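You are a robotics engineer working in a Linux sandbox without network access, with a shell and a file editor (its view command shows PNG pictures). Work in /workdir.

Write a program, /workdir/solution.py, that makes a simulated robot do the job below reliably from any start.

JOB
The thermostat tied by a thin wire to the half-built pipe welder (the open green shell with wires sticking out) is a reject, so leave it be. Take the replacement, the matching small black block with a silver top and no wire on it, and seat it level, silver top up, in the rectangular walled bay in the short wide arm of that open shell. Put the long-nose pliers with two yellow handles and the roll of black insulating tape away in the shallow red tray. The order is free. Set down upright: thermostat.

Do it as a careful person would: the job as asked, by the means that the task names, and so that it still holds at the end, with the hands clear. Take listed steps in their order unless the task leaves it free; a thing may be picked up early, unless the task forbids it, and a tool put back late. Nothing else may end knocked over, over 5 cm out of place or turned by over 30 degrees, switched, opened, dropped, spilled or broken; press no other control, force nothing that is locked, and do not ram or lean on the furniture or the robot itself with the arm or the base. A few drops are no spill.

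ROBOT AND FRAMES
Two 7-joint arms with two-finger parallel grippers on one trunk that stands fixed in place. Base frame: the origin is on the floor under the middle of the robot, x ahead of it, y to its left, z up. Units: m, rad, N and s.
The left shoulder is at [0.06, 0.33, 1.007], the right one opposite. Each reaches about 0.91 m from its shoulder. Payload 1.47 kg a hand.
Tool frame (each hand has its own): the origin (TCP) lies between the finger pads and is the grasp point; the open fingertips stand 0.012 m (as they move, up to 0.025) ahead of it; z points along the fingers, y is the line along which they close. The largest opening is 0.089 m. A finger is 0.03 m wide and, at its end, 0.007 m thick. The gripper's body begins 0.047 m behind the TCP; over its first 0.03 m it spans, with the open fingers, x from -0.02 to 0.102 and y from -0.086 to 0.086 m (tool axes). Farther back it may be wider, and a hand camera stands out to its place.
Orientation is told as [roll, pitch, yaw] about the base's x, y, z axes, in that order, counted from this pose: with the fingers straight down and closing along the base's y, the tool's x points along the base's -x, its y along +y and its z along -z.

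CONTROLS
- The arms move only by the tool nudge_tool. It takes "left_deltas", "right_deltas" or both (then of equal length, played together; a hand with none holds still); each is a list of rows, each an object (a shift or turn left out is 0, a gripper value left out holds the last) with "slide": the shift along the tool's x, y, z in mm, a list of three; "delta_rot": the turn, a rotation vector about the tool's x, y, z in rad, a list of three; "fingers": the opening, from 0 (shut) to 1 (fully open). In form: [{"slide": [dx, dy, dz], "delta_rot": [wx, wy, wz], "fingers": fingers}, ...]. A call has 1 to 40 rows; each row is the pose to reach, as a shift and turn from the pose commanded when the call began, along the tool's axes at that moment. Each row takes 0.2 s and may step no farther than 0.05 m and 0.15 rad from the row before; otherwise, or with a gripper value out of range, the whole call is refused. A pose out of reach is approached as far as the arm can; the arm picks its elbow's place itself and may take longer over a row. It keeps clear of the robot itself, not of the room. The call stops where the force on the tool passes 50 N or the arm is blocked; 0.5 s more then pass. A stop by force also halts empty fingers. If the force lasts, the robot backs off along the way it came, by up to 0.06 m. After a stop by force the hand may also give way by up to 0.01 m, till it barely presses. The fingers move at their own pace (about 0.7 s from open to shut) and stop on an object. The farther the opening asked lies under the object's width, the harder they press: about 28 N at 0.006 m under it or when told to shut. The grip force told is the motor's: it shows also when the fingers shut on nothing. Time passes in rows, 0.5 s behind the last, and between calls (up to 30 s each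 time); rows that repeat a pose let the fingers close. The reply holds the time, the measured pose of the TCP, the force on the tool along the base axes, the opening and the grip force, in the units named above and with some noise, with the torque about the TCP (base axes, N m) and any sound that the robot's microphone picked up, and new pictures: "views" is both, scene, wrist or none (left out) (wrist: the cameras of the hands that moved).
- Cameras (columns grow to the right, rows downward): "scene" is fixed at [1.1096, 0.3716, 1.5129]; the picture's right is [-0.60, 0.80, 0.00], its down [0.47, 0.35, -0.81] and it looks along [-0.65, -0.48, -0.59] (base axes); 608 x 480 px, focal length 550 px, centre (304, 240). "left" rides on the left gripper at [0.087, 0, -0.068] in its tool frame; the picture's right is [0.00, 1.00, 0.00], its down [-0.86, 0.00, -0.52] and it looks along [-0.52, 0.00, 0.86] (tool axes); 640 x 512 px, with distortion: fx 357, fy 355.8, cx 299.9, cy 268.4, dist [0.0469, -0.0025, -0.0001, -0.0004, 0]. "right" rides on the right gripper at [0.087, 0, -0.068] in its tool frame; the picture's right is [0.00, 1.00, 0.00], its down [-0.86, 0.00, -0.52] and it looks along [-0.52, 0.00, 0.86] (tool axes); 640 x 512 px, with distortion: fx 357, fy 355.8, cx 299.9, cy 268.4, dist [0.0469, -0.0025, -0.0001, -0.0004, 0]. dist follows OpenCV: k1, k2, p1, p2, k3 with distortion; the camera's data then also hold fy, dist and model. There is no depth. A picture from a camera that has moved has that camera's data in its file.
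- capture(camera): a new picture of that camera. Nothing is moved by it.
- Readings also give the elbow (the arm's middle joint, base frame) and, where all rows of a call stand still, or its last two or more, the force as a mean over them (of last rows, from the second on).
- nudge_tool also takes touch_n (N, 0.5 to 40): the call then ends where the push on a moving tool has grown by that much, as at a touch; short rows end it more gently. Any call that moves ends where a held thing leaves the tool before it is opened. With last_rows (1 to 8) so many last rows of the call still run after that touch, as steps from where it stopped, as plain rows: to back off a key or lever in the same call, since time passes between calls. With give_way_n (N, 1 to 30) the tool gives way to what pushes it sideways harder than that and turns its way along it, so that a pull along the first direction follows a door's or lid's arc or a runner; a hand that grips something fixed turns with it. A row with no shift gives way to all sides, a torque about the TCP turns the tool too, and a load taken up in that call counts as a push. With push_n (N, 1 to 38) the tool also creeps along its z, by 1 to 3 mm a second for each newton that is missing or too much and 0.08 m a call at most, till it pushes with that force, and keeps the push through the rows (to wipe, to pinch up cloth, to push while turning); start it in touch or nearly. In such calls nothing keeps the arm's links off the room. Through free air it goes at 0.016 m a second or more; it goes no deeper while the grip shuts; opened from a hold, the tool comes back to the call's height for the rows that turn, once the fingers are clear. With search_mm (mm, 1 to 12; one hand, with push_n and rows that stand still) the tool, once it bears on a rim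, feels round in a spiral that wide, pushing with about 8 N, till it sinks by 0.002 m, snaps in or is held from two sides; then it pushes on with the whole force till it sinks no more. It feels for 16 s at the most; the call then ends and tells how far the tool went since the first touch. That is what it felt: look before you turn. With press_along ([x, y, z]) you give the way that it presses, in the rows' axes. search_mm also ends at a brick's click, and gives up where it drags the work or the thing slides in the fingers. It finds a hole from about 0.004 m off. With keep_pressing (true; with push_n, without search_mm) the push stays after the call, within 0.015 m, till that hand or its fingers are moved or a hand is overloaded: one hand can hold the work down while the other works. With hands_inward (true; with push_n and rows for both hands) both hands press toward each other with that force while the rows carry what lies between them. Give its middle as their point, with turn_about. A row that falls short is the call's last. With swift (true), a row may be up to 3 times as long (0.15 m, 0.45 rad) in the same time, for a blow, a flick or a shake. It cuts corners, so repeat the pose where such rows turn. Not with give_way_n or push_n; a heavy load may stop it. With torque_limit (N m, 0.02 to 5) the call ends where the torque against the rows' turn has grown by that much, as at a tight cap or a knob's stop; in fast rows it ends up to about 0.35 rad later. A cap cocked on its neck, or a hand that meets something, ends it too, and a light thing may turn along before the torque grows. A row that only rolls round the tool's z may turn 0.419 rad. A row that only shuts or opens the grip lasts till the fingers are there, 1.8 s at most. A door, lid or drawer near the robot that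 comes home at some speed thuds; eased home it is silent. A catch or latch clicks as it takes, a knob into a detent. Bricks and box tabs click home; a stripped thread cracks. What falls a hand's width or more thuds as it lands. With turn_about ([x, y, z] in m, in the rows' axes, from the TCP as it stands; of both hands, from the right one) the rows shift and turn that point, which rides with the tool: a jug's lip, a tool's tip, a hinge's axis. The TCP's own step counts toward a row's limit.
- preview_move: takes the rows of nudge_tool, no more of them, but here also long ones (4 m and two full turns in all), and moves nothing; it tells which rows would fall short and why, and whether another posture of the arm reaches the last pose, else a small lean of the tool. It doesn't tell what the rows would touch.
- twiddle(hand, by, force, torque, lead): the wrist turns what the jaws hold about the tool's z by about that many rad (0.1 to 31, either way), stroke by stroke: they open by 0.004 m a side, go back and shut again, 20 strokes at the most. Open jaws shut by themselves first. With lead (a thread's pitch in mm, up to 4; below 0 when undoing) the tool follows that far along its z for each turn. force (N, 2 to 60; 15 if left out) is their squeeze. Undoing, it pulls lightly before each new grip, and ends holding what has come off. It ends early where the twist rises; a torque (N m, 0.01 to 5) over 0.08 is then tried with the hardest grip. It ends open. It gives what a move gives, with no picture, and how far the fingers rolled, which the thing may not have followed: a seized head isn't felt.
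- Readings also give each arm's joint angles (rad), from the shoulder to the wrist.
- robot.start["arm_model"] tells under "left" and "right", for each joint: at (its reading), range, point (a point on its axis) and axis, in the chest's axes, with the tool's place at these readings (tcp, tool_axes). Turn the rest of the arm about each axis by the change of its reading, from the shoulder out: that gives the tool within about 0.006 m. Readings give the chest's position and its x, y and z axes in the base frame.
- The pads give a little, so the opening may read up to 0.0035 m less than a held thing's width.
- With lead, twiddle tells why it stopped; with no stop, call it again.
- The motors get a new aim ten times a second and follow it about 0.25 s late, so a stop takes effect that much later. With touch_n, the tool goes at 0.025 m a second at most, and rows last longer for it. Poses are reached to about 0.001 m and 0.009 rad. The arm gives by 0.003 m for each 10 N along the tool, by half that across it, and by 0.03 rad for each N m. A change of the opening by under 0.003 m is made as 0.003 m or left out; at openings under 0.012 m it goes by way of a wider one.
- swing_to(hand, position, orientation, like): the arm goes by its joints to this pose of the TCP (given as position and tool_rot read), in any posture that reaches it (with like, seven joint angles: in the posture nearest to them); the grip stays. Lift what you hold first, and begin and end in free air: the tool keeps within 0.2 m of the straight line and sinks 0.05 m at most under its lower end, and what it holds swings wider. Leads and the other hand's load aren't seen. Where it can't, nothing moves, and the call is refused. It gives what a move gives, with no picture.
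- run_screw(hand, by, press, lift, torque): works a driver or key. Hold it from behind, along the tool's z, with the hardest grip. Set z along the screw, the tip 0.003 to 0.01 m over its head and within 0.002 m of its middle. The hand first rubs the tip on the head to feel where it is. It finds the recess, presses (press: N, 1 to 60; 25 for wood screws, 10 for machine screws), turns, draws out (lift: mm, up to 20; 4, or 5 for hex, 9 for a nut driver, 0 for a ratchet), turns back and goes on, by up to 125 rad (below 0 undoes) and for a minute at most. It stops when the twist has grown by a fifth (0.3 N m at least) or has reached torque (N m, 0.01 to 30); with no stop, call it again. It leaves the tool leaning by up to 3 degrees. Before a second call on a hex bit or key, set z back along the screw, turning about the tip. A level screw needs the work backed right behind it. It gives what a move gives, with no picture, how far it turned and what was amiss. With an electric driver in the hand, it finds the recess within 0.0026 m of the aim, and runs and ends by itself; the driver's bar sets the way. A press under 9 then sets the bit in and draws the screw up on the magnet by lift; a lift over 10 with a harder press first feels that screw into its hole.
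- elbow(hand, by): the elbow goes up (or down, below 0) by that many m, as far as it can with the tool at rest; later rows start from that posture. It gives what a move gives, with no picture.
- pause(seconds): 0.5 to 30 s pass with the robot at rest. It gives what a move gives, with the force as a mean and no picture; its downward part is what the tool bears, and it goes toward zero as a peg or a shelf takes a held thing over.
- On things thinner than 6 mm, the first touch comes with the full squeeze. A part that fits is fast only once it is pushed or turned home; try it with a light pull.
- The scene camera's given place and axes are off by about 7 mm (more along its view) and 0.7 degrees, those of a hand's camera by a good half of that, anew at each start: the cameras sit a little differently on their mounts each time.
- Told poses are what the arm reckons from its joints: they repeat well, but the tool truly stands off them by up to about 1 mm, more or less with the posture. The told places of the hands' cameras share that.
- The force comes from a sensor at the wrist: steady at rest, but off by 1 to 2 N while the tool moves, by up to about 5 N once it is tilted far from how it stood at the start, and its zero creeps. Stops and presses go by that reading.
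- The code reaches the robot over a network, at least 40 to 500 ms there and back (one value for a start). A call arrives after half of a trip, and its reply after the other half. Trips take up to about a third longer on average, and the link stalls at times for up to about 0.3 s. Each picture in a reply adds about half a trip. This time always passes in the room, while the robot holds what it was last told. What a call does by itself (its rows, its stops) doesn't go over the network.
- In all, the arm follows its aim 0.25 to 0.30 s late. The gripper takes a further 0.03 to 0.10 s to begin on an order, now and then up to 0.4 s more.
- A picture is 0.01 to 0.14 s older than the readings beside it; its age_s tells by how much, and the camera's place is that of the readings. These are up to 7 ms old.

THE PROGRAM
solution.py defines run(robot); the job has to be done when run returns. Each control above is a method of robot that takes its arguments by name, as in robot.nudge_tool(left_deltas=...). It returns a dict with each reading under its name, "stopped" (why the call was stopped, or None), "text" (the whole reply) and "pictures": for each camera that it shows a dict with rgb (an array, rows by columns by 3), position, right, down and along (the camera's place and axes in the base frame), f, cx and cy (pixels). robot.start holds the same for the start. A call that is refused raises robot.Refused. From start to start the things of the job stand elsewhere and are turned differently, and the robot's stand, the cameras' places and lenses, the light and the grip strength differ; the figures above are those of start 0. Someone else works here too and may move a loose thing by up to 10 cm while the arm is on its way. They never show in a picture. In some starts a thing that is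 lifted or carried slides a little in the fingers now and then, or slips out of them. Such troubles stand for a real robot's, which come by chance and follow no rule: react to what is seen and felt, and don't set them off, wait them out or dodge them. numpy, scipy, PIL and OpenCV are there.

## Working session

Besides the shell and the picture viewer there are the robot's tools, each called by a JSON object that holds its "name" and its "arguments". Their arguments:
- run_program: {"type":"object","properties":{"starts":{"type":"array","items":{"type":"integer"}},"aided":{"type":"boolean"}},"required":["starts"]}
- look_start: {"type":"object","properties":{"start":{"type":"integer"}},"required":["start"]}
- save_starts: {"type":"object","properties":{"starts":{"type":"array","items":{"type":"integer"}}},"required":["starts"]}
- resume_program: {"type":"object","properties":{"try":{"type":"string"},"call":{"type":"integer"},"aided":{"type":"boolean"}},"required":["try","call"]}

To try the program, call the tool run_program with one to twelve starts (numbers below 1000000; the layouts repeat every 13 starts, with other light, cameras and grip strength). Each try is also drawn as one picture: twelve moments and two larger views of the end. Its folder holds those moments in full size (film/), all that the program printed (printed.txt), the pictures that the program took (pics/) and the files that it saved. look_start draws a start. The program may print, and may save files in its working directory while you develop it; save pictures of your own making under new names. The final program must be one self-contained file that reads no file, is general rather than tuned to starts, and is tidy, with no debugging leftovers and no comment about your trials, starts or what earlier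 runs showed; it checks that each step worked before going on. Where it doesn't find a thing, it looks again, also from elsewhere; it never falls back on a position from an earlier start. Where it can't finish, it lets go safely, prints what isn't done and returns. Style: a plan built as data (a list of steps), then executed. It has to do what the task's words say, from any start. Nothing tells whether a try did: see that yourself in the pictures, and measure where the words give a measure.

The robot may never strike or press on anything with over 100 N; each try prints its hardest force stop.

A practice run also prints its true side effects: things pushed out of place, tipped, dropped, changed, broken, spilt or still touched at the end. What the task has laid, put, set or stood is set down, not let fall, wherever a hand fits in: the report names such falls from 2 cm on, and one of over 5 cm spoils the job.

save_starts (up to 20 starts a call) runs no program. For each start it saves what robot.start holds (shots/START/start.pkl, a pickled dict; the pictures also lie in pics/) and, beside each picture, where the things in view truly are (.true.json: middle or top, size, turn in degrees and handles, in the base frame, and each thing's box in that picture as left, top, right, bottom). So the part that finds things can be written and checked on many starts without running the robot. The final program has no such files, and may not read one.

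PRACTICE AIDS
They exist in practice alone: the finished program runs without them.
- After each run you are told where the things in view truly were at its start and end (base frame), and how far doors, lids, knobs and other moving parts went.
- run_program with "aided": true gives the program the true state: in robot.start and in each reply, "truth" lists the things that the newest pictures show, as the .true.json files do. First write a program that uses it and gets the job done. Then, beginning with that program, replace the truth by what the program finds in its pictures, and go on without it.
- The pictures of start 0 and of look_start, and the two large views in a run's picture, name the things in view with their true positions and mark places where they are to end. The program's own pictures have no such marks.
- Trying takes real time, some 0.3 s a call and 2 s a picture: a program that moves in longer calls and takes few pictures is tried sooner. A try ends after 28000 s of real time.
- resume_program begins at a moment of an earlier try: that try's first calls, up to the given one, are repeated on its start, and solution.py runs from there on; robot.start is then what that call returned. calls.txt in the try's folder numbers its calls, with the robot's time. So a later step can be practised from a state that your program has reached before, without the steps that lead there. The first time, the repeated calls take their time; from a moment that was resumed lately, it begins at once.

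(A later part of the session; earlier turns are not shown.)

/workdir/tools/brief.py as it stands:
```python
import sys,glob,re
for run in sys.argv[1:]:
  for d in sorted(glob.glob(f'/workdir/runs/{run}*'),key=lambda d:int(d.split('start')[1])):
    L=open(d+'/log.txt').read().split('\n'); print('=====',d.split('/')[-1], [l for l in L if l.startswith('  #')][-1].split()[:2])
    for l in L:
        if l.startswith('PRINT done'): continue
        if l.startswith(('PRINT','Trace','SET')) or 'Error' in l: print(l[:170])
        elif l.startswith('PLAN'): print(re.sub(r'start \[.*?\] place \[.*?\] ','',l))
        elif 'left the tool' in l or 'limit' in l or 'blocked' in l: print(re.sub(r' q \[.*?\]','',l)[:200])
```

{"name": "run_program", "arguments": {"starts": [402,409,403,410,412,405]}}

```text
start 402: the program ran to its end; ended at 329 s after 97 calls; force stops 0; side effects: none; picture: runs/042_start402/film.png
truly, at the start (base frame, m): spare thermostat middle [0.627, -0.084, 0.815], turned 163.0 degrees; thermostat bay of the half-built welder top [0.632, 0.229, 0.802], turned -73.0 degrees; long-nose pliers middle [0.684, -0.035, 0.805], turned -176.0 degrees; thermostat tray middle [0.835, -0.197, 0.821], turned 20.0 degrees; insulating tape middle [0.651, -0.21, 0.809], turned 38.0 degrees; cord brown core middle [0.667, 0.21, 0.823]; half-built pipe welder middle [0.639, 0.222, 0.82], turned -73.0 degrees; short red lamp lead middle [0.664, 0.248, 0.826]; rubber band middle [0.641, 0.295, 0.822]; short lead sleeve middle [0.669, 0.255, 0.829], turned -23.0 degrees; bubble wrap middle [0.638, 0.322, 0.82], its own corners [[0.642, 0.369, 0.817], [0.662, 0.295, 0.827], [0.68, 0.283, 0.826], [0.65, 0.365, 0.809]], 44% lying open; long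 red lamp lead middle [0.704, 0.224, 0.826]; taped sheet of dot stickers middle [0.582, 0.305, 0.754], its own corners [[0.568, 0.34, 0.72], [0.568, 0.27, 0.72], [0.598, 0.27, 0.788], [0.598, 0.34, 0.788]], 46% lying open; cord blue core middle [0.715, 0.209, 0.823]; thermostat capillary middle [0.703, 0.263, 0.823]; splice sleeve middle [0.721, 0.225, 0.827], turned -8.0 degrees
truly, at the end (base frame, m): spare thermostat middle [0.631, 0.229, 0.817], turned 103.0 degrees; thermostat bay of the half-built welder top [0.632, 0.229, 0.802], turned -73.0 degrees; long-nose pliers middle [0.84, -0.18, 0.81], turned 147.0 degrees; thermostat tray middle [0.833, -0.189, 0.817], turned 22.0 degrees; insulating tape middle [0.829, -0.235, 0.822], turned -3.0 degrees; bubble wrap middle [0.644, 0.497, 0.813], its own corners [[0.648, 0.451, 0.819], [0.612, 0.519, 0.822], [0.605, 0.514, 0.808], [0.642, 0.451, 0.808]], 39% lying open; taped sheet of dot stickers middle [0.587, 0.411, 0.768], its own corners [[0.577, 0.431, 0.748], [0.577, 0.391, 0.748], [0.598, 0.391, 0.788], [0.598, 0.431, 0.788]], 53% lying open; wrapped heating plate middle [0.645, 0.504, 0.811], turned 118.0 degrees; bubble wrap middle [0.638, 0.322, 0.82], its own corners [[0.642, 0.369, 0.817], [0.662, 0.295, 0.827], [0.68, 0.283, 0.826], [0.65, 0.365, 0.809]], 44% lying open; rubber band middle [0.641, 0.295, 0.822]; steel stand foot middle [0.672, 0.423, 0.809], turned -63.0 degrees; taped sheet of dot stickers middle [0.582, 0.305, 0.754], its own corners [[0.568, 0.34, 0.72], [0.568, 0.27, 0.72], [0.598, 0.27, 0.788], [0.598, 0.34, 0.788]], 46% lying open; half-built pipe welder middle [0.639, 0.222, 0.82], turned -73.0 degrees; flat heat sink middle [0.7, 0.536, 0.808], turned 45.0 degrees; short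 lead sleeve middle [0.669, 0.255, 0.829], turned -23.0 degrees; short red lamp lead middle [0.664, 0.248, 0.826]
truly, parts that move: long-nose pliers moving arm turns from 0 (shut) to -14 (open) degrees: 0 at the start, -14 to 0 on the way, 0 at the end; finished welder dial turns from 0 (shut) to 240 (open) degrees: 0 at the start, 0 to 0 on the way, 0 at the end
put the insulating tape in the red tray: the right arm stopped in row 5 (right hand): the held thing left the tool; the commanded pose is now the measured one; looking again
done: seat the spare thermostat in the shell's bay
done: put the insulating tape in the red tray
done: put the long-nose pliers in the red tray

start 409: the program ran to its end; ended at 311 s after 92 calls; force stops 0; side effects: none; picture: runs/042_start409/film.png
truly, at the start (base frame, m): spare thermostat middle [0.521, 0.041, 0.815], turned 55.0 degrees; thermostat bay of the half-built welder top [0.532, 0.229, 0.802], turned -73.0 degrees; long-nose pliers middle [0.592, -0.078, 0.805], turned -178.0 degrees; thermostat tray middle [0.763, -0.188, 0.819], turned 2.0 degrees; insulating tape middle [0.541, -0.158, 0.809], turned 4.0 degrees; cord brown core middle [0.561, 0.207, 0.822]; short red lamp lead middle [0.565, 0.247, 0.826]; black lamp link middle [0.555, 0.231, 0.813]; short lead sleeve middle [0.569, 0.255, 0.829], turned -23.0 degrees; half-built pipe welder middle [0.539, 0.222, 0.82], turned -73.0 degrees; rubber band middle [0.541, 0.295, 0.822]; long red lamp lead middle [0.602, 0.216, 0.825]; cord blue core middle [0.609, 0.197, 0.823]; bubble wrap middle [0.538, 0.322, 0.82], its own corners [[0.542, 0.369, 0.817], [0.562, 0.295, 0.827], [0.58, 0.283, 0.826], [0.55, 0.365, 0.809]],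 44% lying open; splice sleeve middle [0.618, 0.213, 0.827], turned -23.0 degrees; thermostat capillary middle [0.603, 0.263, 0.823]
truly, at the end (base frame, m): spare thermostat middle [0.531, 0.227, 0.817], turned -76.0 degrees; thermostat bay of the half-built welder top [0.532, 0.229, 0.802], turned -73.0 degrees; long-nose pliers middle [0.757, -0.183, 0.811], turned -118.0 degrees; thermostat tray middle [0.762, -0.188, 0.815], turned 2.0 degrees; insulating tape middle [0.739, -0.149, 0.813], turned -63.0 degrees; rubber band middle [0.536, 0.521, 0.814]; bubble wrap middle [0.544, 0.497, 0.813], its own corners [[0.548, 0.451, 0.819], [0.512, 0.519, 0.822], [0.505, 0.514, 0.808], [0.542, 0.451, 0.808]], 39% lying open; wrapped heating plate middle [0.545, 0.504, 0.811], turned 118.0 degrees; bubble wrap middle [0.538, 0.322, 0.82], its own corners [[0.542, 0.369, 0.817], [0.562, 0.295, 0.827], [0.58, 0.283, 0.826], [0.55, 0.365, 0.809]], 44% lying open; steel stand foot middle [0.572, 0.423, 0.809], turned -63.0 degrees; taped sheet of dot stickers middle [0.487, 0.41, 0.768], its own corners [[0.477, 0.43, 0.748], [0.477, 0.39, 0.748], [0.498, 0.39, 0.788], [0.498, 0.43, 0.788]], 53% lying open; rubber band middle [0.541, 0.295, 0.822]; wide sleeve middle [0.593, 0.394, 0.801], turned -33.0 degrees; flat heat sink middle [0.6, 0.535, 0.808], turned 45.0 degrees; flat heat sink middle [0.618, 0.458, 0.808], turned 36.0 degrees; half-built pipe welder middle [0.539, 0.222, 0.82], turned -73.0 degrees
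truly, parts that move: long-nose pliers moving arm turns from 0 (shut) to -14 (open) degrees: 0 at the start, -14 to 0 on the way, 0 at the end; finished welder dial turns from 0 (shut) to 240 (open) degrees: 0 at the start, 0 to 0 on the way, 0 at the end
seat the spare thermostat in the shell's bay: the left arm stopped in row 13 (left hand): the held thing left the tool; the commanded pose is now the measured one; looking again
put the insulating tape in the red tray: the right arm stopped in row 7 (right hand): the held thing left the tool; the commanded pose is now the measured one; looking again
done: seat the spare thermostat in the shell's bay
done: put the insulating tape in the red tray
done: put the long-nose pliers in the red tray

start 403: the program ran to its end; ended at 235 s after 80 calls; force stops 0; side effects: none; picture: runs/042_start403/film.png
truly, at the start (base frame, m): spare thermostat middle [0.547, -0.009, 0.815], turned 158.0 degrees; thermostat bay of the half-built welder top [0.532, 0.179, 0.802], turned -73.0 degrees; long-nose pliers middle [0.569, -0.096, 0.805], turned -162.0 degrees; thermostat tray middle [0.739, -0.25, 0.822], turned -75.0 degrees; insulating tape middle [0.558, -0.48, 0.809], turned -174.0 degrees; cord brown core middle [0.561, 0.157, 0.822]; black lamp link middle [0.555, 0.181, 0.813]; short red lamp lead middle [0.564, 0.197, 0.826]; long-nose pliers moving arm middle [0.549, -0.125, 0.805], turned to 0.0 degrees (shut 0.0, open -14.0); short lead sleeve middle [0.569, 0.205, 0.829], turned -23.0 degrees; half-built pipe welder middle [0.539, 0.172, 0.82], turned -73.0 degrees; rubber band middle [0.541, 0.245, 0.822]; long red lamp lead middle [0.602, 0.166, 0.825]; cord blue core middle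 [0.609, 0.148, 0.822]; bubble wrap middle [0.538, 0.272, 0.82], its own corners [[0.542, 0.319, 0.817], [0.562, 0.245, 0.827], [0.58, 0.233, 0.826], [0.55, 0.315, 0.809]], 44% lying open; splice sleeve middle [0.618, 0.163, 0.826], turned -23.0 degrees
truly, at the end (base frame, m): spare thermostat middle [0.531, 0.179, 0.817], turned 103.0 degrees; thermostat bay of the half-built welder top [0.532, 0.179, 0.802], turned -73.0 degrees; long-nose pliers middle [0.734, -0.232, 0.81], turned -138.0 degrees; thermostat tray middle [0.745, -0.255, 0.817], turned -76.0 degrees; insulating tape middle [0.78, -0.267, 0.82], turned 141.0 degrees; bubble wrap middle [0.544, 0.447, 0.813], its own corners [[0.548, 0.401, 0.819], [0.512, 0.469, 0.822], [0.505, 0.464, 0.808], [0.542, 0.401, 0.808]], 39% lying open; wrapped heating plate middle [0.545, 0.454, 0.811], turned 118.0 degrees; steel stand foot middle [0.572, 0.373, 0.809], turned -63.0 degrees; taped sheet of dot stickers middle [0.487, 0.36, 0.768], its own corners [[0.477, 0.38, 0.748], [0.477, 0.34, 0.748], [0.498, 0.34, 0.788], [0.498, 0.38, 0.788]], 53% lying open; bubble wrap middle [0.538, 0.272, 0.82], its own corners [[0.542, 0.319, 0.817], [0.562, 0.245, 0.827], [0.58, 0.233, 0.826], [0.55, 0.315, 0.809]], 44% lying open; flat heat sink middle [0.618, 0.408, 0.808], turned 36.0 degrees; smoothing paddle middle [0.616, 0.424, 0.82], turned 44.0 degrees; wide sleeve middle [0.593, 0.344, 0.801], turned -33.0 degrees; rubber band middle [0.541, 0.245, 0.822]; solder wire middle [0.644, 0.375, 0.82]; bossed heat sink middle [0.633, 0.374, 0.809], turned 45.0 degrees
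truly, parts that move: long-nose pliers moving arm turns from 0 (shut) to -14 (open) degrees: 0 at the start, -14 to 0 on the way, 0 at the end; finished welder dial turns from 0 (shut) to 240 (open) degrees: 0 at the start, 0 to 0 on the way, 0 at the end
done: seat the spare thermostat in the shell's bay
done: put the insulating tape in the red tray
done: put the long-nose pliers in the red tray

start 410: the program ran to its end; ended at 292 s after 94 calls; force stops 0; side effects: none; picture: runs/042_start410/film.png
truly, at the start (base frame, m): spare thermostat middle [0.633, -0.05, 0.815], turned 75.0 degrees; thermostat bay of the half-built welder top [0.582, 0.179, 0.802], turned -73.0 degrees; long-nose pliers middle [0.731, -0.138, 0.805], turned -4.0 degrees; thermostat tray middle [0.768, -0.224, 0.817], turned -92.0 degrees; insulating tape middle [0.602, -0.255, 0.809], turned -144.0 degrees; cord brown core middle [0.611, 0.157, 0.822]; black lamp link middle [0.605, 0.181, 0.813]; short red lamp lead middle [0.614, 0.197, 0.826]; half-built pipe welder middle [0.589, 0.172, 0.82], turned -73.0 degrees; short lead sleeve middle [0.619, 0.205, 0.829], turned -23.0 degrees; rubber band middle [0.591, 0.245, 0.822]; long red lamp lead middle [0.652, 0.166, 0.825]; cord blue core middle [0.659, 0.147, 0.823]; bubble wrap middle [0.588, 0.272, 0.82], its own corners [[0.592, 0.319, 0.817], [0.612, 0.245, 0.827], [0.63, 0.233, 0.826], [0.6, 0.315, 0.809]], 44% lying open; splice sleeve middle [0.668, 0.163, 0.827], turned -23.0 degrees; cord grommet middle [0.666, 0.056, 0.808], turned -76.0 degrees
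truly, at the end (base frame, m): spare thermostat middle [0.581, 0.181, 0.817], turned 102.0 degrees; thermostat bay of the half-built welder top [0.582, 0.179, 0.802], turned -73.0 degrees; long-nose pliers middle [0.766, -0.219, 0.809], turned -32.0 degrees; thermostat tray middle [0.768, -0.224, 0.815], turned -92.0 degrees; insulating tape middle [0.732, -0.24, 0.813], turned 153.0 degrees; bubble wrap middle [0.594, 0.446, 0.813], its own corners [[0.598, 0.401, 0.819], [0.562, 0.469, 0.822], [0.555, 0.464, 0.808], [0.592, 0.401, 0.808]], 39% lying open; taped sheet of dot stickers middle [0.537, 0.36, 0.768], its own corners [[0.527, 0.38, 0.748], [0.527, 0.34, 0.748], [0.548, 0.34, 0.788], [0.548, 0.38, 0.788]], 53% lying open; steel stand foot middle [0.622, 0.373, 0.809], turned -63.0 degrees; bubble wrap middle [0.588, 0.272, 0.82], its own corners [[0.592, 0.319, 0.817], [0.612, 0.245, 0.827], [0.63, 0.233, 0.826], [0.6, 0.315, 0.809]], 44% lying open; rubber band middle [0.591, 0.245, 0.822]; smoothing paddle middle [0.666, 0.424, 0.82], turned 44.0 degrees; solder wire middle [0.694, 0.375, 0.82]; taped sheet of dot stickers middle [0.532, 0.255, 0.754], its own corners [[0.518, 0.29, 0.72], [0.518, 0.22, 0.72], [0.548, 0.22, 0.788], [0.548, 0.29, 0.788]], 46% lying open; half-built pipe welder middle [0.589, 0.172, 0.82], turned -73.0 degrees; short lead sleeve middle [0.619, 0.205, 0.829], turned -23.0 degrees; finished welder flex middle [0.706, -0.396, 0.805]
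truly, parts that move: long-nose pliers moving arm turns from 0 (shut) to -14 (open) degrees: 0 at the start, -14 to 0 on the way, 0 at the end
seat the spare thermostat in the shell's bay: the thermostat has slipped in the fingers; looking again
done: seat the spare thermostat in the shell's bay
done: put the insulating tape in the red tray
done: put the long-nose pliers in the red tray

start 412: the program ran to its end; ended at 291 s after 91 calls; force stops 0; side effects: none; picture: runs/042_start412/film.png
truly, at the start (base frame, m): spare thermostat middle [0.58, -0.03, 0.815], turned -165.0 degrees; thermostat bay of the half-built welder top [0.582, 0.229, 0.802], turned -73.0 degrees; long-nose pliers middle [0.642, -0.078, 0.805], turned -178.0 degrees; thermostat tray middle [0.778, -0.219, 0.82], turned -14.0 degrees; insulating tape middle [0.599, -0.28, 0.809], turned 18.0 degrees; cord brown core middle [0.611, 0.207, 0.822]; black lamp link middle [0.605, 0.231, 0.813]; short red lamp lead middle [0.614, 0.248, 0.826]; half-built pipe welder middle [0.589, 0.222, 0.82], turned -73.0 degrees; short lead sleeve middle [0.619, 0.255, 0.829], turned -23.0 degrees; rubber band middle [0.591, 0.295, 0.822]; long red lamp lead middle [0.652, 0.216, 0.825]; cord blue core middle [0.659, 0.197, 0.823]; bubble wrap middle [0.588, 0.322, 0.82], its own corners [[0.592, 0.369, 0.817], [0.612, 0.295, 0.827], [0.63, 0.283, 0.826], [0.6, 0.365, 0.809]], 44% lying open; splice sleeve middle [0.668, 0.213, 0.827], turned -23.0 degrees; thermostat capillary middle [0.653, 0.263, 0.823]
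truly, at the end (base frame, m): spare thermostat middle [0.581, 0.229, 0.817], turned 103.0 degrees; thermostat bay of the half-built welder top [0.582, 0.229, 0.802], turned -73.0 degrees; long-nose pliers middle [0.777, -0.215, 0.812], turned -125.0 degrees; thermostat tray middle [0.781, -0.22, 0.815], turned -8.0 degrees; insulating tape middle [0.764, -0.18, 0.814], turned -25.0 degrees; rubber band middle [0.586, 0.521, 0.814]; bubble wrap middle [0.594, 0.497, 0.813], its own corners [[0.598, 0.451, 0.819], [0.562, 0.519, 0.822], [0.555, 0.514, 0.808], [0.592, 0.451, 0.808]], 39% lying open; wrapped heating plate middle [0.595, 0.504, 0.811], turned 118.0 degrees; taped sheet of dot stickers middle [0.537, 0.411, 0.768], its own corners [[0.527, 0.431, 0.748], [0.527, 0.391, 0.748], [0.548, 0.391, 0.788], [0.548, 0.431, 0.788]], 53% lying open; bubble wrap middle [0.588, 0.322, 0.82], its own corners [[0.592, 0.369, 0.817], [0.612, 0.295, 0.827], [0.63, 0.283, 0.826], [0.6, 0.365, 0.809]], 44% lying open; steel stand foot middle [0.622, 0.423, 0.809], turned -63.0 degrees; rubber band middle [0.591, 0.295, 0.822]; wide sleeve middle [0.643, 0.394, 0.801], turned -33.0 degrees; half-built pipe welder middle [0.589, 0.222, 0.82], turned -73.0 degrees; flat heat sink middle [0.65, 0.536, 0.808], turned 45.0 degrees; taped sheet of dot stickers middle [0.532, 0.305, 0.754], its own corners [[0.518, 0.34, 0.72], [0.518, 0.27, 0.72], [0.548, 0.27, 0.788], [0.548, 0.34, 0.788]], 46% lying open
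truly, parts that move: long-nose pliers moving arm turns from 0 (shut) to -14 (open) degrees: 0 at the start, -14 to 0 on the way, 0 at the end; finished welder dial turns from 0 (shut) to 240 (open) degrees: 0 at the start, 0 to 0 on the way, 0 at the end
put the insulating tape in the red tray: the tape has slid too far in the fingers; looking again
done: seat the spare thermostat in the shell's bay
done: put the insulating tape in the red tray
done: put the long-nose pliers in the red tray

start 405: the program ran to its end; ended at 231 s after 72 calls; force stops 0; side effects: none; picture: runs/042_start405/film.png
truly, at the start (base frame, m): spare thermostat middle [0.532, 0.051, 0.815], turned -93.0 degrees; thermostat bay of the half-built welder top [0.532, 0.229, 0.802], turned -73.0 degrees; long-nose pliers middle [0.621, -0.081, 0.805], turned 179.0 degrees; thermostat tray middle [0.725, -0.209, 0.816], turned -19.0 degrees; insulating tape middle [0.569, -0.4, 0.809], turned -118.0 degrees; cord brown core middle [0.561, 0.207, 0.822]; black lamp link middle [0.555, 0.231, 0.813]; short red lamp lead middle [0.564, 0.248, 0.826]; short lead sleeve middle [0.569, 0.255, 0.829], turned -23.0 degrees; half-built pipe welder middle [0.539, 0.222, 0.82], turned -73.0 degrees; long red lamp lead middle [0.602, 0.216, 0.825]; cord blue core middle [0.609, 0.197, 0.823]; rubber band middle [0.541, 0.295, 0.822]; cord grommet middle [0.616, 0.106, 0.808], turned -76.0 degrees; splice sleeve middle [0.618, 0.213, 0.827], turned -23.0 degrees; bubble wrap middle [0.538, 0.322, 0.82], its own corners [[0.542, 0.369, 0.817], [0.562, 0.295, 0.827], [0.58, 0.283, 0.826], [0.55, 0.365, 0.809]], 44% lying open
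truly, at the end (base frame, m): spare thermostat middle [0.531, 0.227, 0.817], turned -76.0 degrees; thermostat bay of the half-built welder top [0.532, 0.229, 0.802], turned -73.0 degrees; long-nose pliers middle [0.733, -0.207, 0.815], turned -133.0 degrees; thermostat tray middle [0.734, -0.212, 0.818], turned -20.0 degrees; insulating tape middle [0.725, -0.168, 0.815], turned -76.0 degrees; bubble wrap middle [0.538, 0.322, 0.82], its own corners [[0.542, 0.369, 0.817], [0.562, 0.295, 0.827], [0.58, 0.283, 0.826], [0.55, 0.365, 0.809]], 44% lying open; taped sheet of dot stickers middle [0.487, 0.411, 0.768], its own corners [[0.477, 0.431, 0.748], [0.477, 0.391, 0.748], [0.498, 0.391, 0.788], [0.498, 0.431, 0.788]], 53% lying open; rubber band middle [0.541, 0.295, 0.822]; half-built pipe welder middle [0.539, 0.222, 0.82], turned -73.0 degrees; solder wire middle [0.644, 0.425, 0.82]; short lead sleeve middle [0.569, 0.255, 0.829], turned -23.0 degrees; short red lamp lead middle [0.564, 0.248, 0.826]; taped sheet of dot stickers middle [0.482, 0.305, 0.754], its own corners [[0.468, 0.34, 0.72], [0.468, 0.27, 0.72], [0.498, 0.27, 0.788], [0.498, 0.34, 0.788]], 46% lying open; thermostat capillary middle [0.603, 0.263, 0.823]; black lamp link middle [0.555, 0.231, 0.813]; wide sleeve middle [0.625, 0.299, 0.801], turned -131.0 degrees
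truly, parts that move: long-nose pliers moving arm turns from 0 (shut) to -14 (open) degrees: 0 at the start, -14 to 0 on the way, 0 at the end; finished welder dial turns from 0 (shut) to 240 (open) degrees: 0 at the start, 0 to 0 on the way, 0 at the end
done: seat the spare thermostat in the shell's bay
done: put the insulating tape in the red tray
done: put the long-nose pliers in the red tray
```

View /workdir/runs/042_start402/film.png

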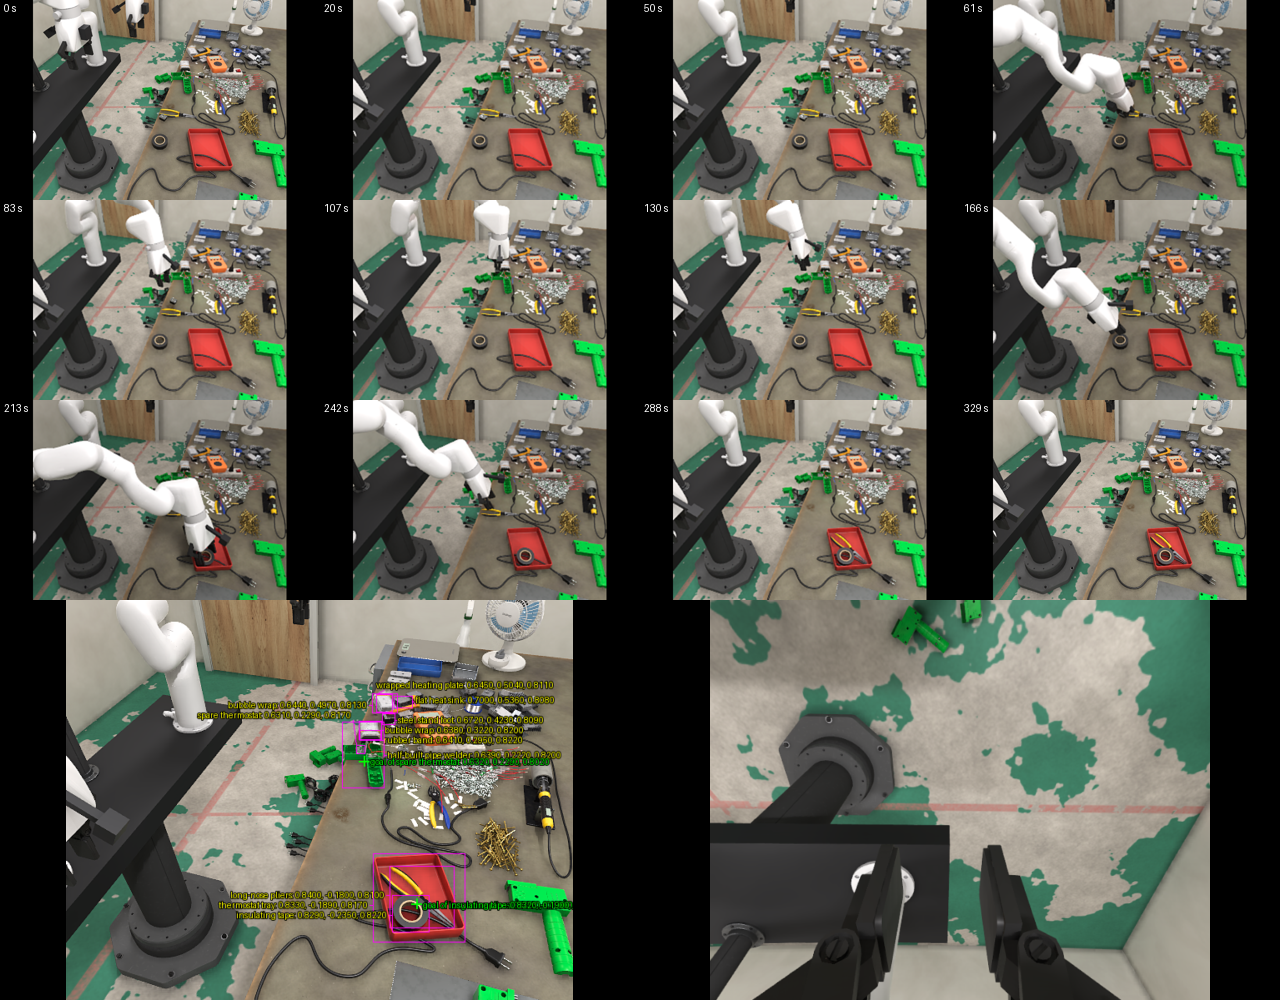

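```bash
cd /workdir; python tools/brief.py 042; ls runs/042_start402; cat runs/042_start402/printed.txt; cat runs/042_start409/printed.txt
```

```text
===== 042_start402 ['#97', '329.2']
PLAN thermostat right Bench cost 8.2 pads [ 0.   0.  17.4] open 43 lean 17>17 tilt 0>0 gaps pick 6.8 place 26.4 body 33.4 5.5s
SET DOWN thermostat off [-0.  -0.2 10.6  1.   0.   2.9] tips 16.9
PLAN thermostat left Bay cost 3.2 pads [ 0.  0. 26.] open 16 lean -0>0 tilt 0>0 gaps pick 33.7 place 2.8 body 2.0 2.7s
SET DOWN thermostat off [-0.3  0.6 -0.7  3.7  1.2  1.5] tips 20.4
SET DOWN thermostat off [ 0.8  0.2  0.2 -3.3  1.2 -0.4] tips 20.7
PLAN tape right Tray cost 26.0 pads [ 0.  0. 11.] open 78 lean 32>28 tilt 1>5 gaps pick 88.2 place 2.0 body 9.8 10.9s
  #43 163.9 nudge r n=8 [0.6493, -0.2097, 0.8583] w 0.0084 3.8 F [1.1, -1.7, -0.5] el 1.263  PIC stopped in row 5 (right hand): the held thing left the tool; the commanded pose is now the measured one
PRINT put the insulating tape in the red tray: the right arm stopped in row 5 (right hand): the held thing left the tool; the commanded pose is now the measured one; look
PLAN tape right Tray cost 26.8 pads [ 0.  0. 11.] open 78 lean 32>29 tilt 0>5 gaps pick 87.2 place 1.4 body 9.8 9.3s
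SET DOWN tape off [ 0.3  0.1  2.2 -2.3  2.   0.5] tips 6.0
PLAN pair of pliers right Tray cost 8.9 pads [-62.    0.    4.5] open 61 lean 27>26 tilt 0>2 gaps pick 83.6 place 7.0 body 5.0 3.6s
SET DOWN pair of pliers off [ 0.3 -0.8 -0.7 -3.3  0.4 -5.9] tips 1.0
===== 042_start403 ['#80', '235.3']
PLAN thermostat left Bay cost 3.2 pads [ 0.  0. 26.] open 16 lean -0>0 tilt 0>0 gaps pick 38.2 place 2.8 body 2.0 3.9s
SET DOWN thermostat off [ 0.1  0.2 -0.2 -1.9 -3.5 -0.1] tips 20.2
SET DOWN thermostat off [-0.2 -0.1  0.2 -2.   5.5 -0.1] tips 20.6
PLAN tape right Tray cost 7.6 pads [ 0.  0. 11.] open 78 lean 13>17 tilt 1>6 gaps pick 99.1 place 5.2 body 7.2 13.0s
SET DOWN tape off [ 0.1  0.2 -0.4 -2.2  0.2  0.8] tips 3.7
PLAN pair of pliers right Tray cost 3.4 pads [-62.    0.    4.5] open 61 lean 0>-1 tilt 0>2 gaps pick 84.6 place 8.0 body 3.2 3.6s
SET DOWN pair of pliers off [ 0.5 -0.1  2.4  1.8 -1.3 -3.3] tips 4.4
===== 042_start405 ['#72', '231.0']
PLAN thermostat left Bay cost 3.0 pads [ 0.  0. 26.] open 16 lean -0>-0 tilt 0>0 gaps pick 42.9 place 3.0 body 2.0 3.6s
SET DOWN thermostat off [ 0.4  0.6  0.   3.1  7.8 -1.1] tips 21.4
SET DOWN thermostat off [ 0.3 -0.  -0.   0.1 -5.2 -1. ] tips 21.3
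PLAN tape right Tray cost 10.0 pads [ 0.   0.  13.8] open 78 lean 8>7 tilt 2>1 gaps pick 79.9 place 5.4 body 15.0 18.5s
SET DOWN tape off [ 0.2 -0.7  1.3  1.7  0.3 -0.9] tips 8.8
PLAN pair of pliers right Tray cost 8.5 pads [-62.    0.    4.5] open 61 lean 0>-0 tilt 0>1 gaps pick 42.7 place 10.2 body 2.0 3.0s
SET DOWN pair of pliers off [ 0.5 -0.4  9.3 -3.1 -4.2 -1.5] tips 9.7
===== 042_start409 ['#92', '310.7']
PLAN thermostat left Bay cost 2.8 pads [ 0.  0. 26.] open 16 lean -0>0 tilt 0>0 gaps pick 62.4 place 3.2 body 2.2 3.4s
  #12 59.2 nudge l n=25 [0.5164, 0.1279, 0.8837] w 0.0 21.2 F [0.0, 0.4, 0.3] el 1.2849  PIC stopped in row 13 (left hand): the held thing left the tool; the commanded pose is now the measured one
PRINT seat the spare thermostat in the shell's bay: the left arm stopped in row 13 (left hand): the held thing left the tool; the commanded pose is now the measured one; 
PLAN thermostat left Bay cost 2.9 pads [ 0.  0. 26.] open 16 lean 0>0 tilt 0>0 gaps pick 41.9 place 3.0 body 2.0 3.2s
SET DOWN thermostat off [ 0.2 -0.1 -0.9 -1.9 -2.9  3.5] tips 19.6
SET DOWN thermostat off [-0.3  0.3  0.1  3.   2.1 -4.6] tips 19.6
PLAN tape right Tray cost 10.2 pads [ 0.   0.  13.8] open 78 lean 19>19 tilt 0>2 gaps pick 8.8 place 3.1 body 10.0 16.4s
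  #39 149.5 nudge r n=15 [0.6311, -0.1537, 0.8848] w 0.0 16.1 F [-0.3, 0.1, 0.6] el 1.2509  PIC stopped in row 7 (right hand): the held thing left the tool; the commanded pose is now the measured one
PRINT put the insulating tape in the red tray: the right arm stopped in row 7 (right hand): the held thing left the tool; the commanded pose is now the measured one; look
PLAN tape right Tray cost 9.7 pads [ 0.   0.  13.8] open 78 lean 19>19 tilt 0>2 gaps pick 11.1 place 2.4 body 9.0 17.2s
SET DOWN tape off [-0.2  0.5 -1.2 -2.8 -4.2  2.7] tips 6.9
PLAN pair of pliers right Tray cost 3.2 pads [-62.    0.    4.5] open 61 lean 14>11 tilt 0>3 gaps pick 77.1 place 7.0 body 5.0 2.9s
SET DOWN pair of pliers off [ 0.5  0.2 -1.1 -1.   4.3 -2.3] tips 2.6
===== 042_start410 ['#94', '291.6']
PLAN thermostat left Bay cost 4.7 pads [ 0.  0. 26.] open 16 lean 0>0 tilt 0>0 gaps pick 54.8 place 2.8 body 2.0 3.8s
PRINT seat the spare thermostat in the shell's bay: the thermostat has slipped in the fingers; looking again
PLAN thermostat left Bay cost 5.0 pads [ 0.  0. 26.] open 16 lean 0>0 tilt 0>0 gaps pick 50.8 place 2.8 body 2.0 3.2s
SET DOWN thermostat off [ 0.9  0.9  0.2  1.7 -4.1 -2.9] tips 20.9
SET DOWN thermostat off [-0.8  0.1  0.2 -3.   4.6 -2.9] tips 21.3
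PLAN tape right Tray cost 8.2 pads [ 0.   0.  13.8] open 78 lean 8>7 tilt 2>1 gaps pick 53.8 place 5.0 body 13.0 16.3s
SET DOWN tape off [-0.1  0.5  0.1  2.  -5.2 -1.2] tips 6.7
PLAN pair of pliers right Bench cost 12.2 pads [0.  0.  4.4] open 24 lean 9>9 tilt 0>0 gaps pick 5.0 place 20.0 body 36.0 4.9s
SET DOWN pair of pliers off [-0.8  0.4  0.1  2.   0.8  1.1] tips 1.0
PLAN pair of pliers right Tray cost 8.2 pads [-62.    0.    4.5] open 61 lean 21>21 tilt 0>0 gaps pick 40.1 place 9.9 body 2.8 3.8s
SET DOWN pair of pliers off [-0.4 -0.8  0.8  2.2  4.1 -3.7] tips 2.7
===== 042_start412 ['#91', '291.1']
PLAN thermostat left Bay cost 2.7 pads [ 0.  0. 26.] open 16 lean 0>0 tilt 0>0 gaps pick 19.9 place 3.2 body 2.0 4.4s
SET DOWN thermostat off [-0.2  0.1  0.3  4.8  0.4  1. ] tips 20.6
SET DOWN thermostat off [ 0.4  0.  -0.1 -9.2 -2.7  1. ] tips 20.4
PLAN tape right Tray cost 14.1 pads [ 0.  0. 11.] open 78 lean 25>24 tilt 0>3 gaps pick 61.5 place 1.0 body 5.0 13.6s
SET DOWN tape off [ 0.5  0.5  0.8  3.2 -2.   0.9] tips 4.4
PRINT put the insulating tape in the red tray: the tape has slid too far in the fingers; looking again
PLAN tape right Tray cost 12.0 pads [ 0.   0.  13.8] open 78 lean 19>20 tilt 0>3 gaps pick 74.3 place 3.2 body 4.4 13.2s
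SET DOWN tape off [-0.   0.9  5.7  0.3 -2.2 -2.6] tips 11.1
PLAN pair of pliers right Tray cost 5.9 pads [-62.    0.    4.5] open 61 lean 14>14 tilt 0>0 gaps pick 78.7 place 6.4 body 5.0 4.1s
SET DOWN pair of pliers off [-0.  -0.4  5.6  2.7  1.  -3.1] tips 8.2
calls.txt
film
film.png
log.txt
pics
printed.txt
rec.pkl
solution.py
put the insulating tape in the red tray: the right arm stopped in row 5 (right hand): the held thing left the tool; the commanded pose is now the measured one; looking again
done: seat the spare thermostat in the shell's bay
done: put the insulating tape in the red tray
done: put the long-nose pliers in the red tray
seat the spare thermostat in the shell's bay: the left arm stopped in row 13 (left hand): the held thing left the tool; the commanded pose is now the measured one; looking again
put the insulating tape in the red tray: the right arm stopped in row 7 (right hand): the held thing left the tool; the commanded pose is now the measured one; looking again
done: seat the spare thermostat in the shell's bay
done: put the insulating tape in the red tray
done: put the long-nose pliers in the red tray
```

```bash
cd /workdir; cp -r src src_v7; cat src/10_geometry.py src/20_views.py
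```

```text
"""Seat the spare thermostat in the pipe welder's bay; put pliers and tape in the red tray.

Things are found by matching their shapes in the hand cameras' pictures. Grasps and places
are chosen by checking the gripper's shape and the arm's reach against what was seen.
Lengths are in m and angles in rad; a pose is a 4 x 4 matrix in the base frame.
"""
from dataclasses import dataclass, replace
from itertools import product

import cv2
import numpy as np
from scipy.spatial.transform import Rotation

MM = 0.001
BENCH = 0.800                               # height of the bench top
UP = np.array([0.0, 0.0, 1.0])


class Trouble(Exception):
    """A step did not work; the text says why."""


# ---------------------------------------------------------------- poses

def turn(vector):
    return Rotation.from_rotvec(vector).as_matrix()


def pose(position=(0, 0, 0), rotation=None):
    matrix = np.tile(np.eye(4), (*np.shape(position)[:-1], 1, 1))
    matrix[..., :3, 3] = position
    if rotation is not None:
        matrix[..., :3, :3] = rotation
    return matrix


def flat_pose(x, y, z, yaw):
    return pose((x, y, z), turn(yaw * UP))


def shifted(matrix, shift):
    return pose(matrix[:3, 3] + shift, matrix[:3, :3])


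def moved(matrix, points):
    return np.asarray(points) @ matrix[:3, :3].T + matrix[:3, 3]


def placed(poses, points):
    """The points as they lie at each of the poses."""
    return points @ np.swapaxes(poses[..., :3, :3], -1, -2) + poses[..., None, :3, 3]


def inverse(matrix):
    return np.linalg.inv(matrix)


def nudged(matrix, change):
    """A pose shifted and turned about its own origin, along its own axes."""
    return matrix @ pose(change[..., :3], turn(change[..., 3:]))


def difference(start, end):
    """The shift and turn that nudge one pose into the other."""
    offset = inverse(start) @ end
    return np.r_[offset[:3, 3], Rotation.from_matrix(offset[:3, :3]).as_rotvec()]


def heading(matrix):
    return np.arctan2(matrix[1, 0], matrix[0, 0])


def tilt(matrix):
    return np.arccos(np.clip(matrix[2, 2], -1, 1))


def on_bench(matrix):
    return flat_pose(*matrix[:2, 3], BENCH, heading(matrix))


def apart(a, b):
    """Distance between two poses as seen from above."""
    return np.linalg.norm(a[:2, 3] - b[:2, 3])


def wrapped(angle, period=2 * np.pi):
    return (angle + period / 2) % period - period / 2


def unit(vectors):
    return vectors / (np.linalg.norm(vectors, axis=-1, keepdims=True) + 1e-12)


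def bearing(angle):
    return np.array([np.cos(angle), np.sin(angle), 0.0])


# ---------------------------------------------------------------- pictures

FULL_OPENING = 0.0888
CAMERA_DIP = np.radians(31.2)
CAMERA_ON_TOOL = pose((0.087, 0, -0.068), np.array([
    [0, -np.cos(CAMERA_DIP), -np.sin(CAMERA_DIP)],
    [1, 0, 0],
    [0, -np.sin(CAMERA_DIP), np.cos(CAMERA_DIP)]]))


def fingertip(opening):
    """How far the fingertips stand ahead of the TCP; they ride on swinging links."""
    return np.sqrt(0.055 ** 2 - (opening / 2 - 0.009) ** 2) - 0.030


def sample(image, pixels):
    """A picture's values at a two-dimensional array of pixels."""
    pixels = np.nan_to_num(pixels).clip(-1e4, 1e4).astype(np.float32)
    return cv2.remap(image, pixels[..., 0], pixels[..., 1], cv2.INTER_LINEAR,
                     borderMode=cv2.BORDER_REPLICATE)


def blur(image, sigma):
    return cv2.GaussianBlur(image, (0, 0), sigma)


def ramp(values, zero, one):
    return np.clip((values - zero) / (one - zero), 0, 1)


class View:
    """A hand camera's picture, taken with the tool at `tool`; `mount` is the camera's pose on the tool."""

    def __init__(self, picture, tool, mount=CAMERA_ON_TOOL, opening=None, bench_rgb=None):
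        self.rgb = picture["rgb"].astype(np.float32)
        self.focal = np.array([picture["f"], picture.get("fy", picture["f"])])
        self.centre = np.array([picture["cx"], picture["cy"]])
        self.radial = np.array(picture.get("dist", (0, 0)))[:2]
        self.tool, self.camera = tool, tool @ mount
        self.eye = self.camera[:3, 3]
        self.clear = np.zeros(self.rgb.shape[:2], np.float32)
        self.clear[3:-3, 3:-3] = 1
        if opening is not None:
            self.hide_fingers(opening)
        self.bench_rgb = self.commonest_colour() if bench_rgb is None else bench_rgb
        self.colours = {}

    def commonest_colour(self):
        """The bench's colour: the median of the dull pixels over the work area."""
        points = np.mgrid[0.6:0.95:0.005, -0.45:0.3:0.005, BENCH:BENCH:1j].reshape(3, -1).T
        colours = sample(self.rgb, self.pixels(points)[None])[0] + 8
        dull = self.shows(points) & (colours.max(axis=1) < 1.7 * colours.min(axis=1))
        return np.median(colours[dull] if dull.any() else colours, axis=0)

    def hide_fingers(self, opening):
        tip, half = fingertip(opening), opening / 2
        for side in (1, -1):
            corners = [(x, side * (half + y), tip + z) for x in (-0.016, 0.016) for y, z in
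                       ((0, 0), (0.008, 0), (0.014, -0.008), (0.024, -0.05), (-0.004, -0.06))]
            self.hide(moved(self.tool, corners))

    def hide(self, points):
        """Leave out the part of the picture that lies behind these points."""
        cv2.fillConvexPoly(self.clear, cv2.convexHull(self.pixels(points).astype(np.int32)), 0)

    def pixels(self, points):
        local = (np.asarray(points) - self.eye) @ self.camera[:3, :3]
        ray = local[..., :2] / np.maximum(local[..., 2:], 1e-3)
        square = np.minimum(np.sum(ray * ray, axis=-1, keepdims=True), 4.0)
        return self.centre + self.focal * ray * (1 + square * (self.radial[0] + square * self.radial[1]))

    def shows(self, points):
        return sample(self.clear, self.pixels(points).reshape(1, -1, 2))[0] > 0.99

    def scale(self, point):
        """Pixels per mm at a point."""
        return self.focal[0] * MM / max((point - self.eye) @ self.camera[:3, 2], 0.03)

    def change(self, earlier):
        """The share of the picture that differs from an earlier one from the same place."""
        difference = blur(self.channel("grey") - earlier.channel("grey"), 1.5)
        return np.mean(np.abs(difference - np.median(difference)) > 8)

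    def channel(self, name):
        """A mix of the picture's colours in which one material stands out bright."""
        red, green, blue = cv2.split(self.rgb)
        return {"grey": lambda: (red + green + blue) / 3,
                "steel": lambda: 2 * blue - np.maximum(red, green),
                "green": lambda: green - 0.5 * np.maximum(red, blue),
                "yellow": lambda: np.minimum(red, green) - blue,
                "red": lambda: 200 * (red - green) / (red + green + 30)}[name]()

    def colour(self, name):
        """How much each pixel looks like a material, from 0 to 1; "not ..." gives the rest."""
        if name.startswith("not "):
            return 1 - self.colour(name[4:])
        if name not in self.colours:
            red, green, blue = cv2.split(np.log((blur(self.rgb, 0.7) + 8) / self.bench_rgb))
            rosy, cool, light = red - green, blue - (red + green) / 2, (red + green + blue) / 3
            self.colours[name] = {
                "red": lambda: ramp(rosy, 0.25, 0.45) * ramp(blue - green, -0.4, -0.2),
                "yellow": lambda: ramp(cool, -0.3, -0.55) * ramp(np.abs(rosy), 0.45, 0.3),
                "green": lambda: ramp(rosy, -0.4, -0.7) * ramp(blue - green, -0.25, -0.45),
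                "steel": lambda: ramp(cool, 0.04, 0.11) * ramp(light, -0.6, -0.3) * ramp(np.abs(rosy), 0.4, 0.25),
                "black": lambda: ramp(cool, 0.04, 0.12) * ramp(light, 0.5, 0.25),
                "dark": lambda: ramp(light, -0.6, -1.0),
                "vivid": lambda: ramp(np.abs(rosy), 0.45, 0.75),
                "card": lambda: ramp(light, -0.25, 0.05) * ramp(np.abs(cool + 0.07), 0.2, 0.12),
                "bench": lambda: ramp(np.abs(cool + 0.1), 0.26, 0.18) * ramp(np.abs(light + 0.1), 0.6, 0.4)
                * ramp(np.abs(rosy), 0.35, 0.2)}[name]()
        return self.colours[name]


# ---------------------------------------------------------------- fitting outlines to a picture

RISE, FALL, STEP, RIDGE = range(4)          # what the picture does across a line, going outward


def line(start, end, outward, kind, spacing=1.5):
    """Samples along a straight edge given in mm: rows of point, tangent, outward, kind."""
    start, end = np.array(start, float), np.array(end, float)
    count = max(2, int(np.linalg.norm(end - start) / spacing) + 1)
    rest = np.r_[unit(end - start), outward, kind]
    return np.c_[np.linspace(start, end, count) * MM, np.tile(rest, (count, 1))]


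def circle(x, y, z, radius, kind, count=16):
    angles = np.linspace(0, 2 * np.pi, count, endpoint=False)
    outward = np.c_[np.cos(angles), np.sin(angles), np.zeros(count)]
    return np.c_[(radius * outward + (x, y, z)) * MM, np.cross(UP, outward), outward, np.full(count, kind)]


def project_outline(view, outline, where):
    """Pixels of an outline's samples, with unit tangents and outward normals."""
    points = outline[:, :3]
    pixels = view.pixels(moved(where, points))
    tangent = unit(view.pixels(moved(where, points + 1e-4 * outline[:, 3:6])) - pixels)
    outward = view.pixels(moved(where, points + 1e-4 * outline[:, 6:9])) - pixels
    normal = tangent[:, ::-1] * (1, -1)
    return pixels, tangent, normal * np.sign(np.sum(normal * outward, axis=1, keepdims=True))


def edge_response(image, pixels, tangent, normal, kinds, reach, ridge):
    """How well each sample's kind of edge shows at each offset along its normal."""
    pad = int(round(2 * max(ridge, 1.0)))
    steps = np.arange(-2 * reach - pad, 2 * reach + pad + 1) / 2
    across = pixels[:, None] + steps[:, None] * normal[:, None]
    profile = sum(sample(image, across + k * tangent[:, None]) for k in (-1.2, 0, 1.2)) / 3
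    middle = np.arange(pad, len(steps) - pad)
    rise = profile[:, middle + 2] - profile[:, middle - 2]
    sides = profile[:, middle + pad], profile[:, middle - pad]
    crest = profile[:, middle] - 0.5 * (sides[0] + sides[1]) - 0.15 * np.abs(sides[0] - sides[1])
    response = np.choose(kinds[:, None], [rise, -rise, np.abs(rise), crest])
    return steps[middle], response


def find_edges(image, pixels, tangent, normal, kinds, reach, ridge):
    """Offset (px) of the best edge near each sample, and its strength."""
    steps, response = edge_response(image, pixels, tangent, normal, kinds, reach, ridge)
    best = np.argmax(response * np.exp(-0.5 * (steps / reach) ** 2), axis=1)
    rows, inner = np.arange(len(best)), best.clip(1, len(steps) - 2)
    before, peak, after = (response[rows, inner + k] for k in (-1, 0, 1))
    fraction = np.clip(0.5 * (before - after) / np.minimum(before - 2 * peak + after, -1e-6), -1, 1)
    return steps[inner] + 0.5 * fraction, np.where(best == inner, peak, 0)


def fit_outline(shots, start, prior, spread, reaches, contrast, ridge=2.0, least=0.7):
    """Move an outline from `start` onto the edges in `shots`: triples of view, image and outline.

    `spread` says how far each of the six coordinates may stray from `prior`. Gives the pose
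    and the support: the share of the visible outline that lies on an edge of that contrast.
    No less than the share `least` of the outline counts as visible.
    """
    def misses(x):
        where = nudged(prior, x * spread)
        return np.concatenate([np.sum((view.pixels(moved(where, points)) - targets) * normal, axis=1)
                               for view, points, targets, normal in matches])

    spread = np.array(spread, float)
    change = difference(prior, start) / spread
    for reach in reaches:
        matches, trust, count = [], [], 0
        for view, image, outline in shots:
            pixels, tangent, normal = project_outline(view, outline, nudged(prior, change * spread))
            offsets, strength = find_edges(image, pixels, tangent, normal, outline[:, 9].astype(int), reach, ridge)
            visible = sample(view.clear, pixels[None])[0] > 0.99
            used = visible & (strength > contrast)
            matches.append((view, outline[used, :3], (pixels + offsets[:, None] * normal)[used], normal[used]))
            trust = np.r_[trust, np.minimum(strength[used] / (3 * contrast), 1)]
            count += max(visible.sum(), least * len(outline))
        for _ in range(5):
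            miss = misses(change)
            slope = np.array([(misses(change + 0.01 * axis) - miss) / 0.01 for axis in np.eye(6)])
            weighted = slope * trust / (1 + (miss / max(0.6, reach / 3)) ** 2)
            change = change - np.linalg.solve(weighted @ slope.T + np.eye(6), weighted @ miss + change)
    return nudged(prior, change * spread), np.sum(ramp(misses(change) ** 2, 4, 0.1)) / count


def ranked(shots, poses, contrast, width):
    """The poses, first those at which the outline shows best; `width` is that of its edges."""
    scores = 0
    for view, image, outline in shots:
        inward, middle, outward = (view.pixels(placed(poses, outline[:, :3] + across * outline[:, 6:9]))
                                   for across in (-width, 0, width))
        inner, outer = sample(image, inward), sample(image, outward)
        crest = sample(image, middle) - np.maximum(outer, inner)
        response = np.choose(outline[:, 9].astype(int), [outer - inner, inner - outer, np.abs(outer - inner), crest])
        scores = scores + np.sum(np.tanh(response / contrast) * sample(view.clear, middle), axis=1)
    return poses[np.argsort(-scores)]


def poses_around(where, spans, step, turns=((0, 0, 0),)):
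    """A pose shifted over a grid along its own axes, with each of the turns."""
    ticks = [np.arange(-round(span / step), round(span / step) + 1) * step for span in spans]
    shifts = np.stack(np.meshgrid(*ticks), axis=-1).reshape(-1, 3)
    return nudged(where, np.hstack([np.tile(shifts, (len(turns), 1)), np.repeat(turns, len(shifts), axis=0)]))
```

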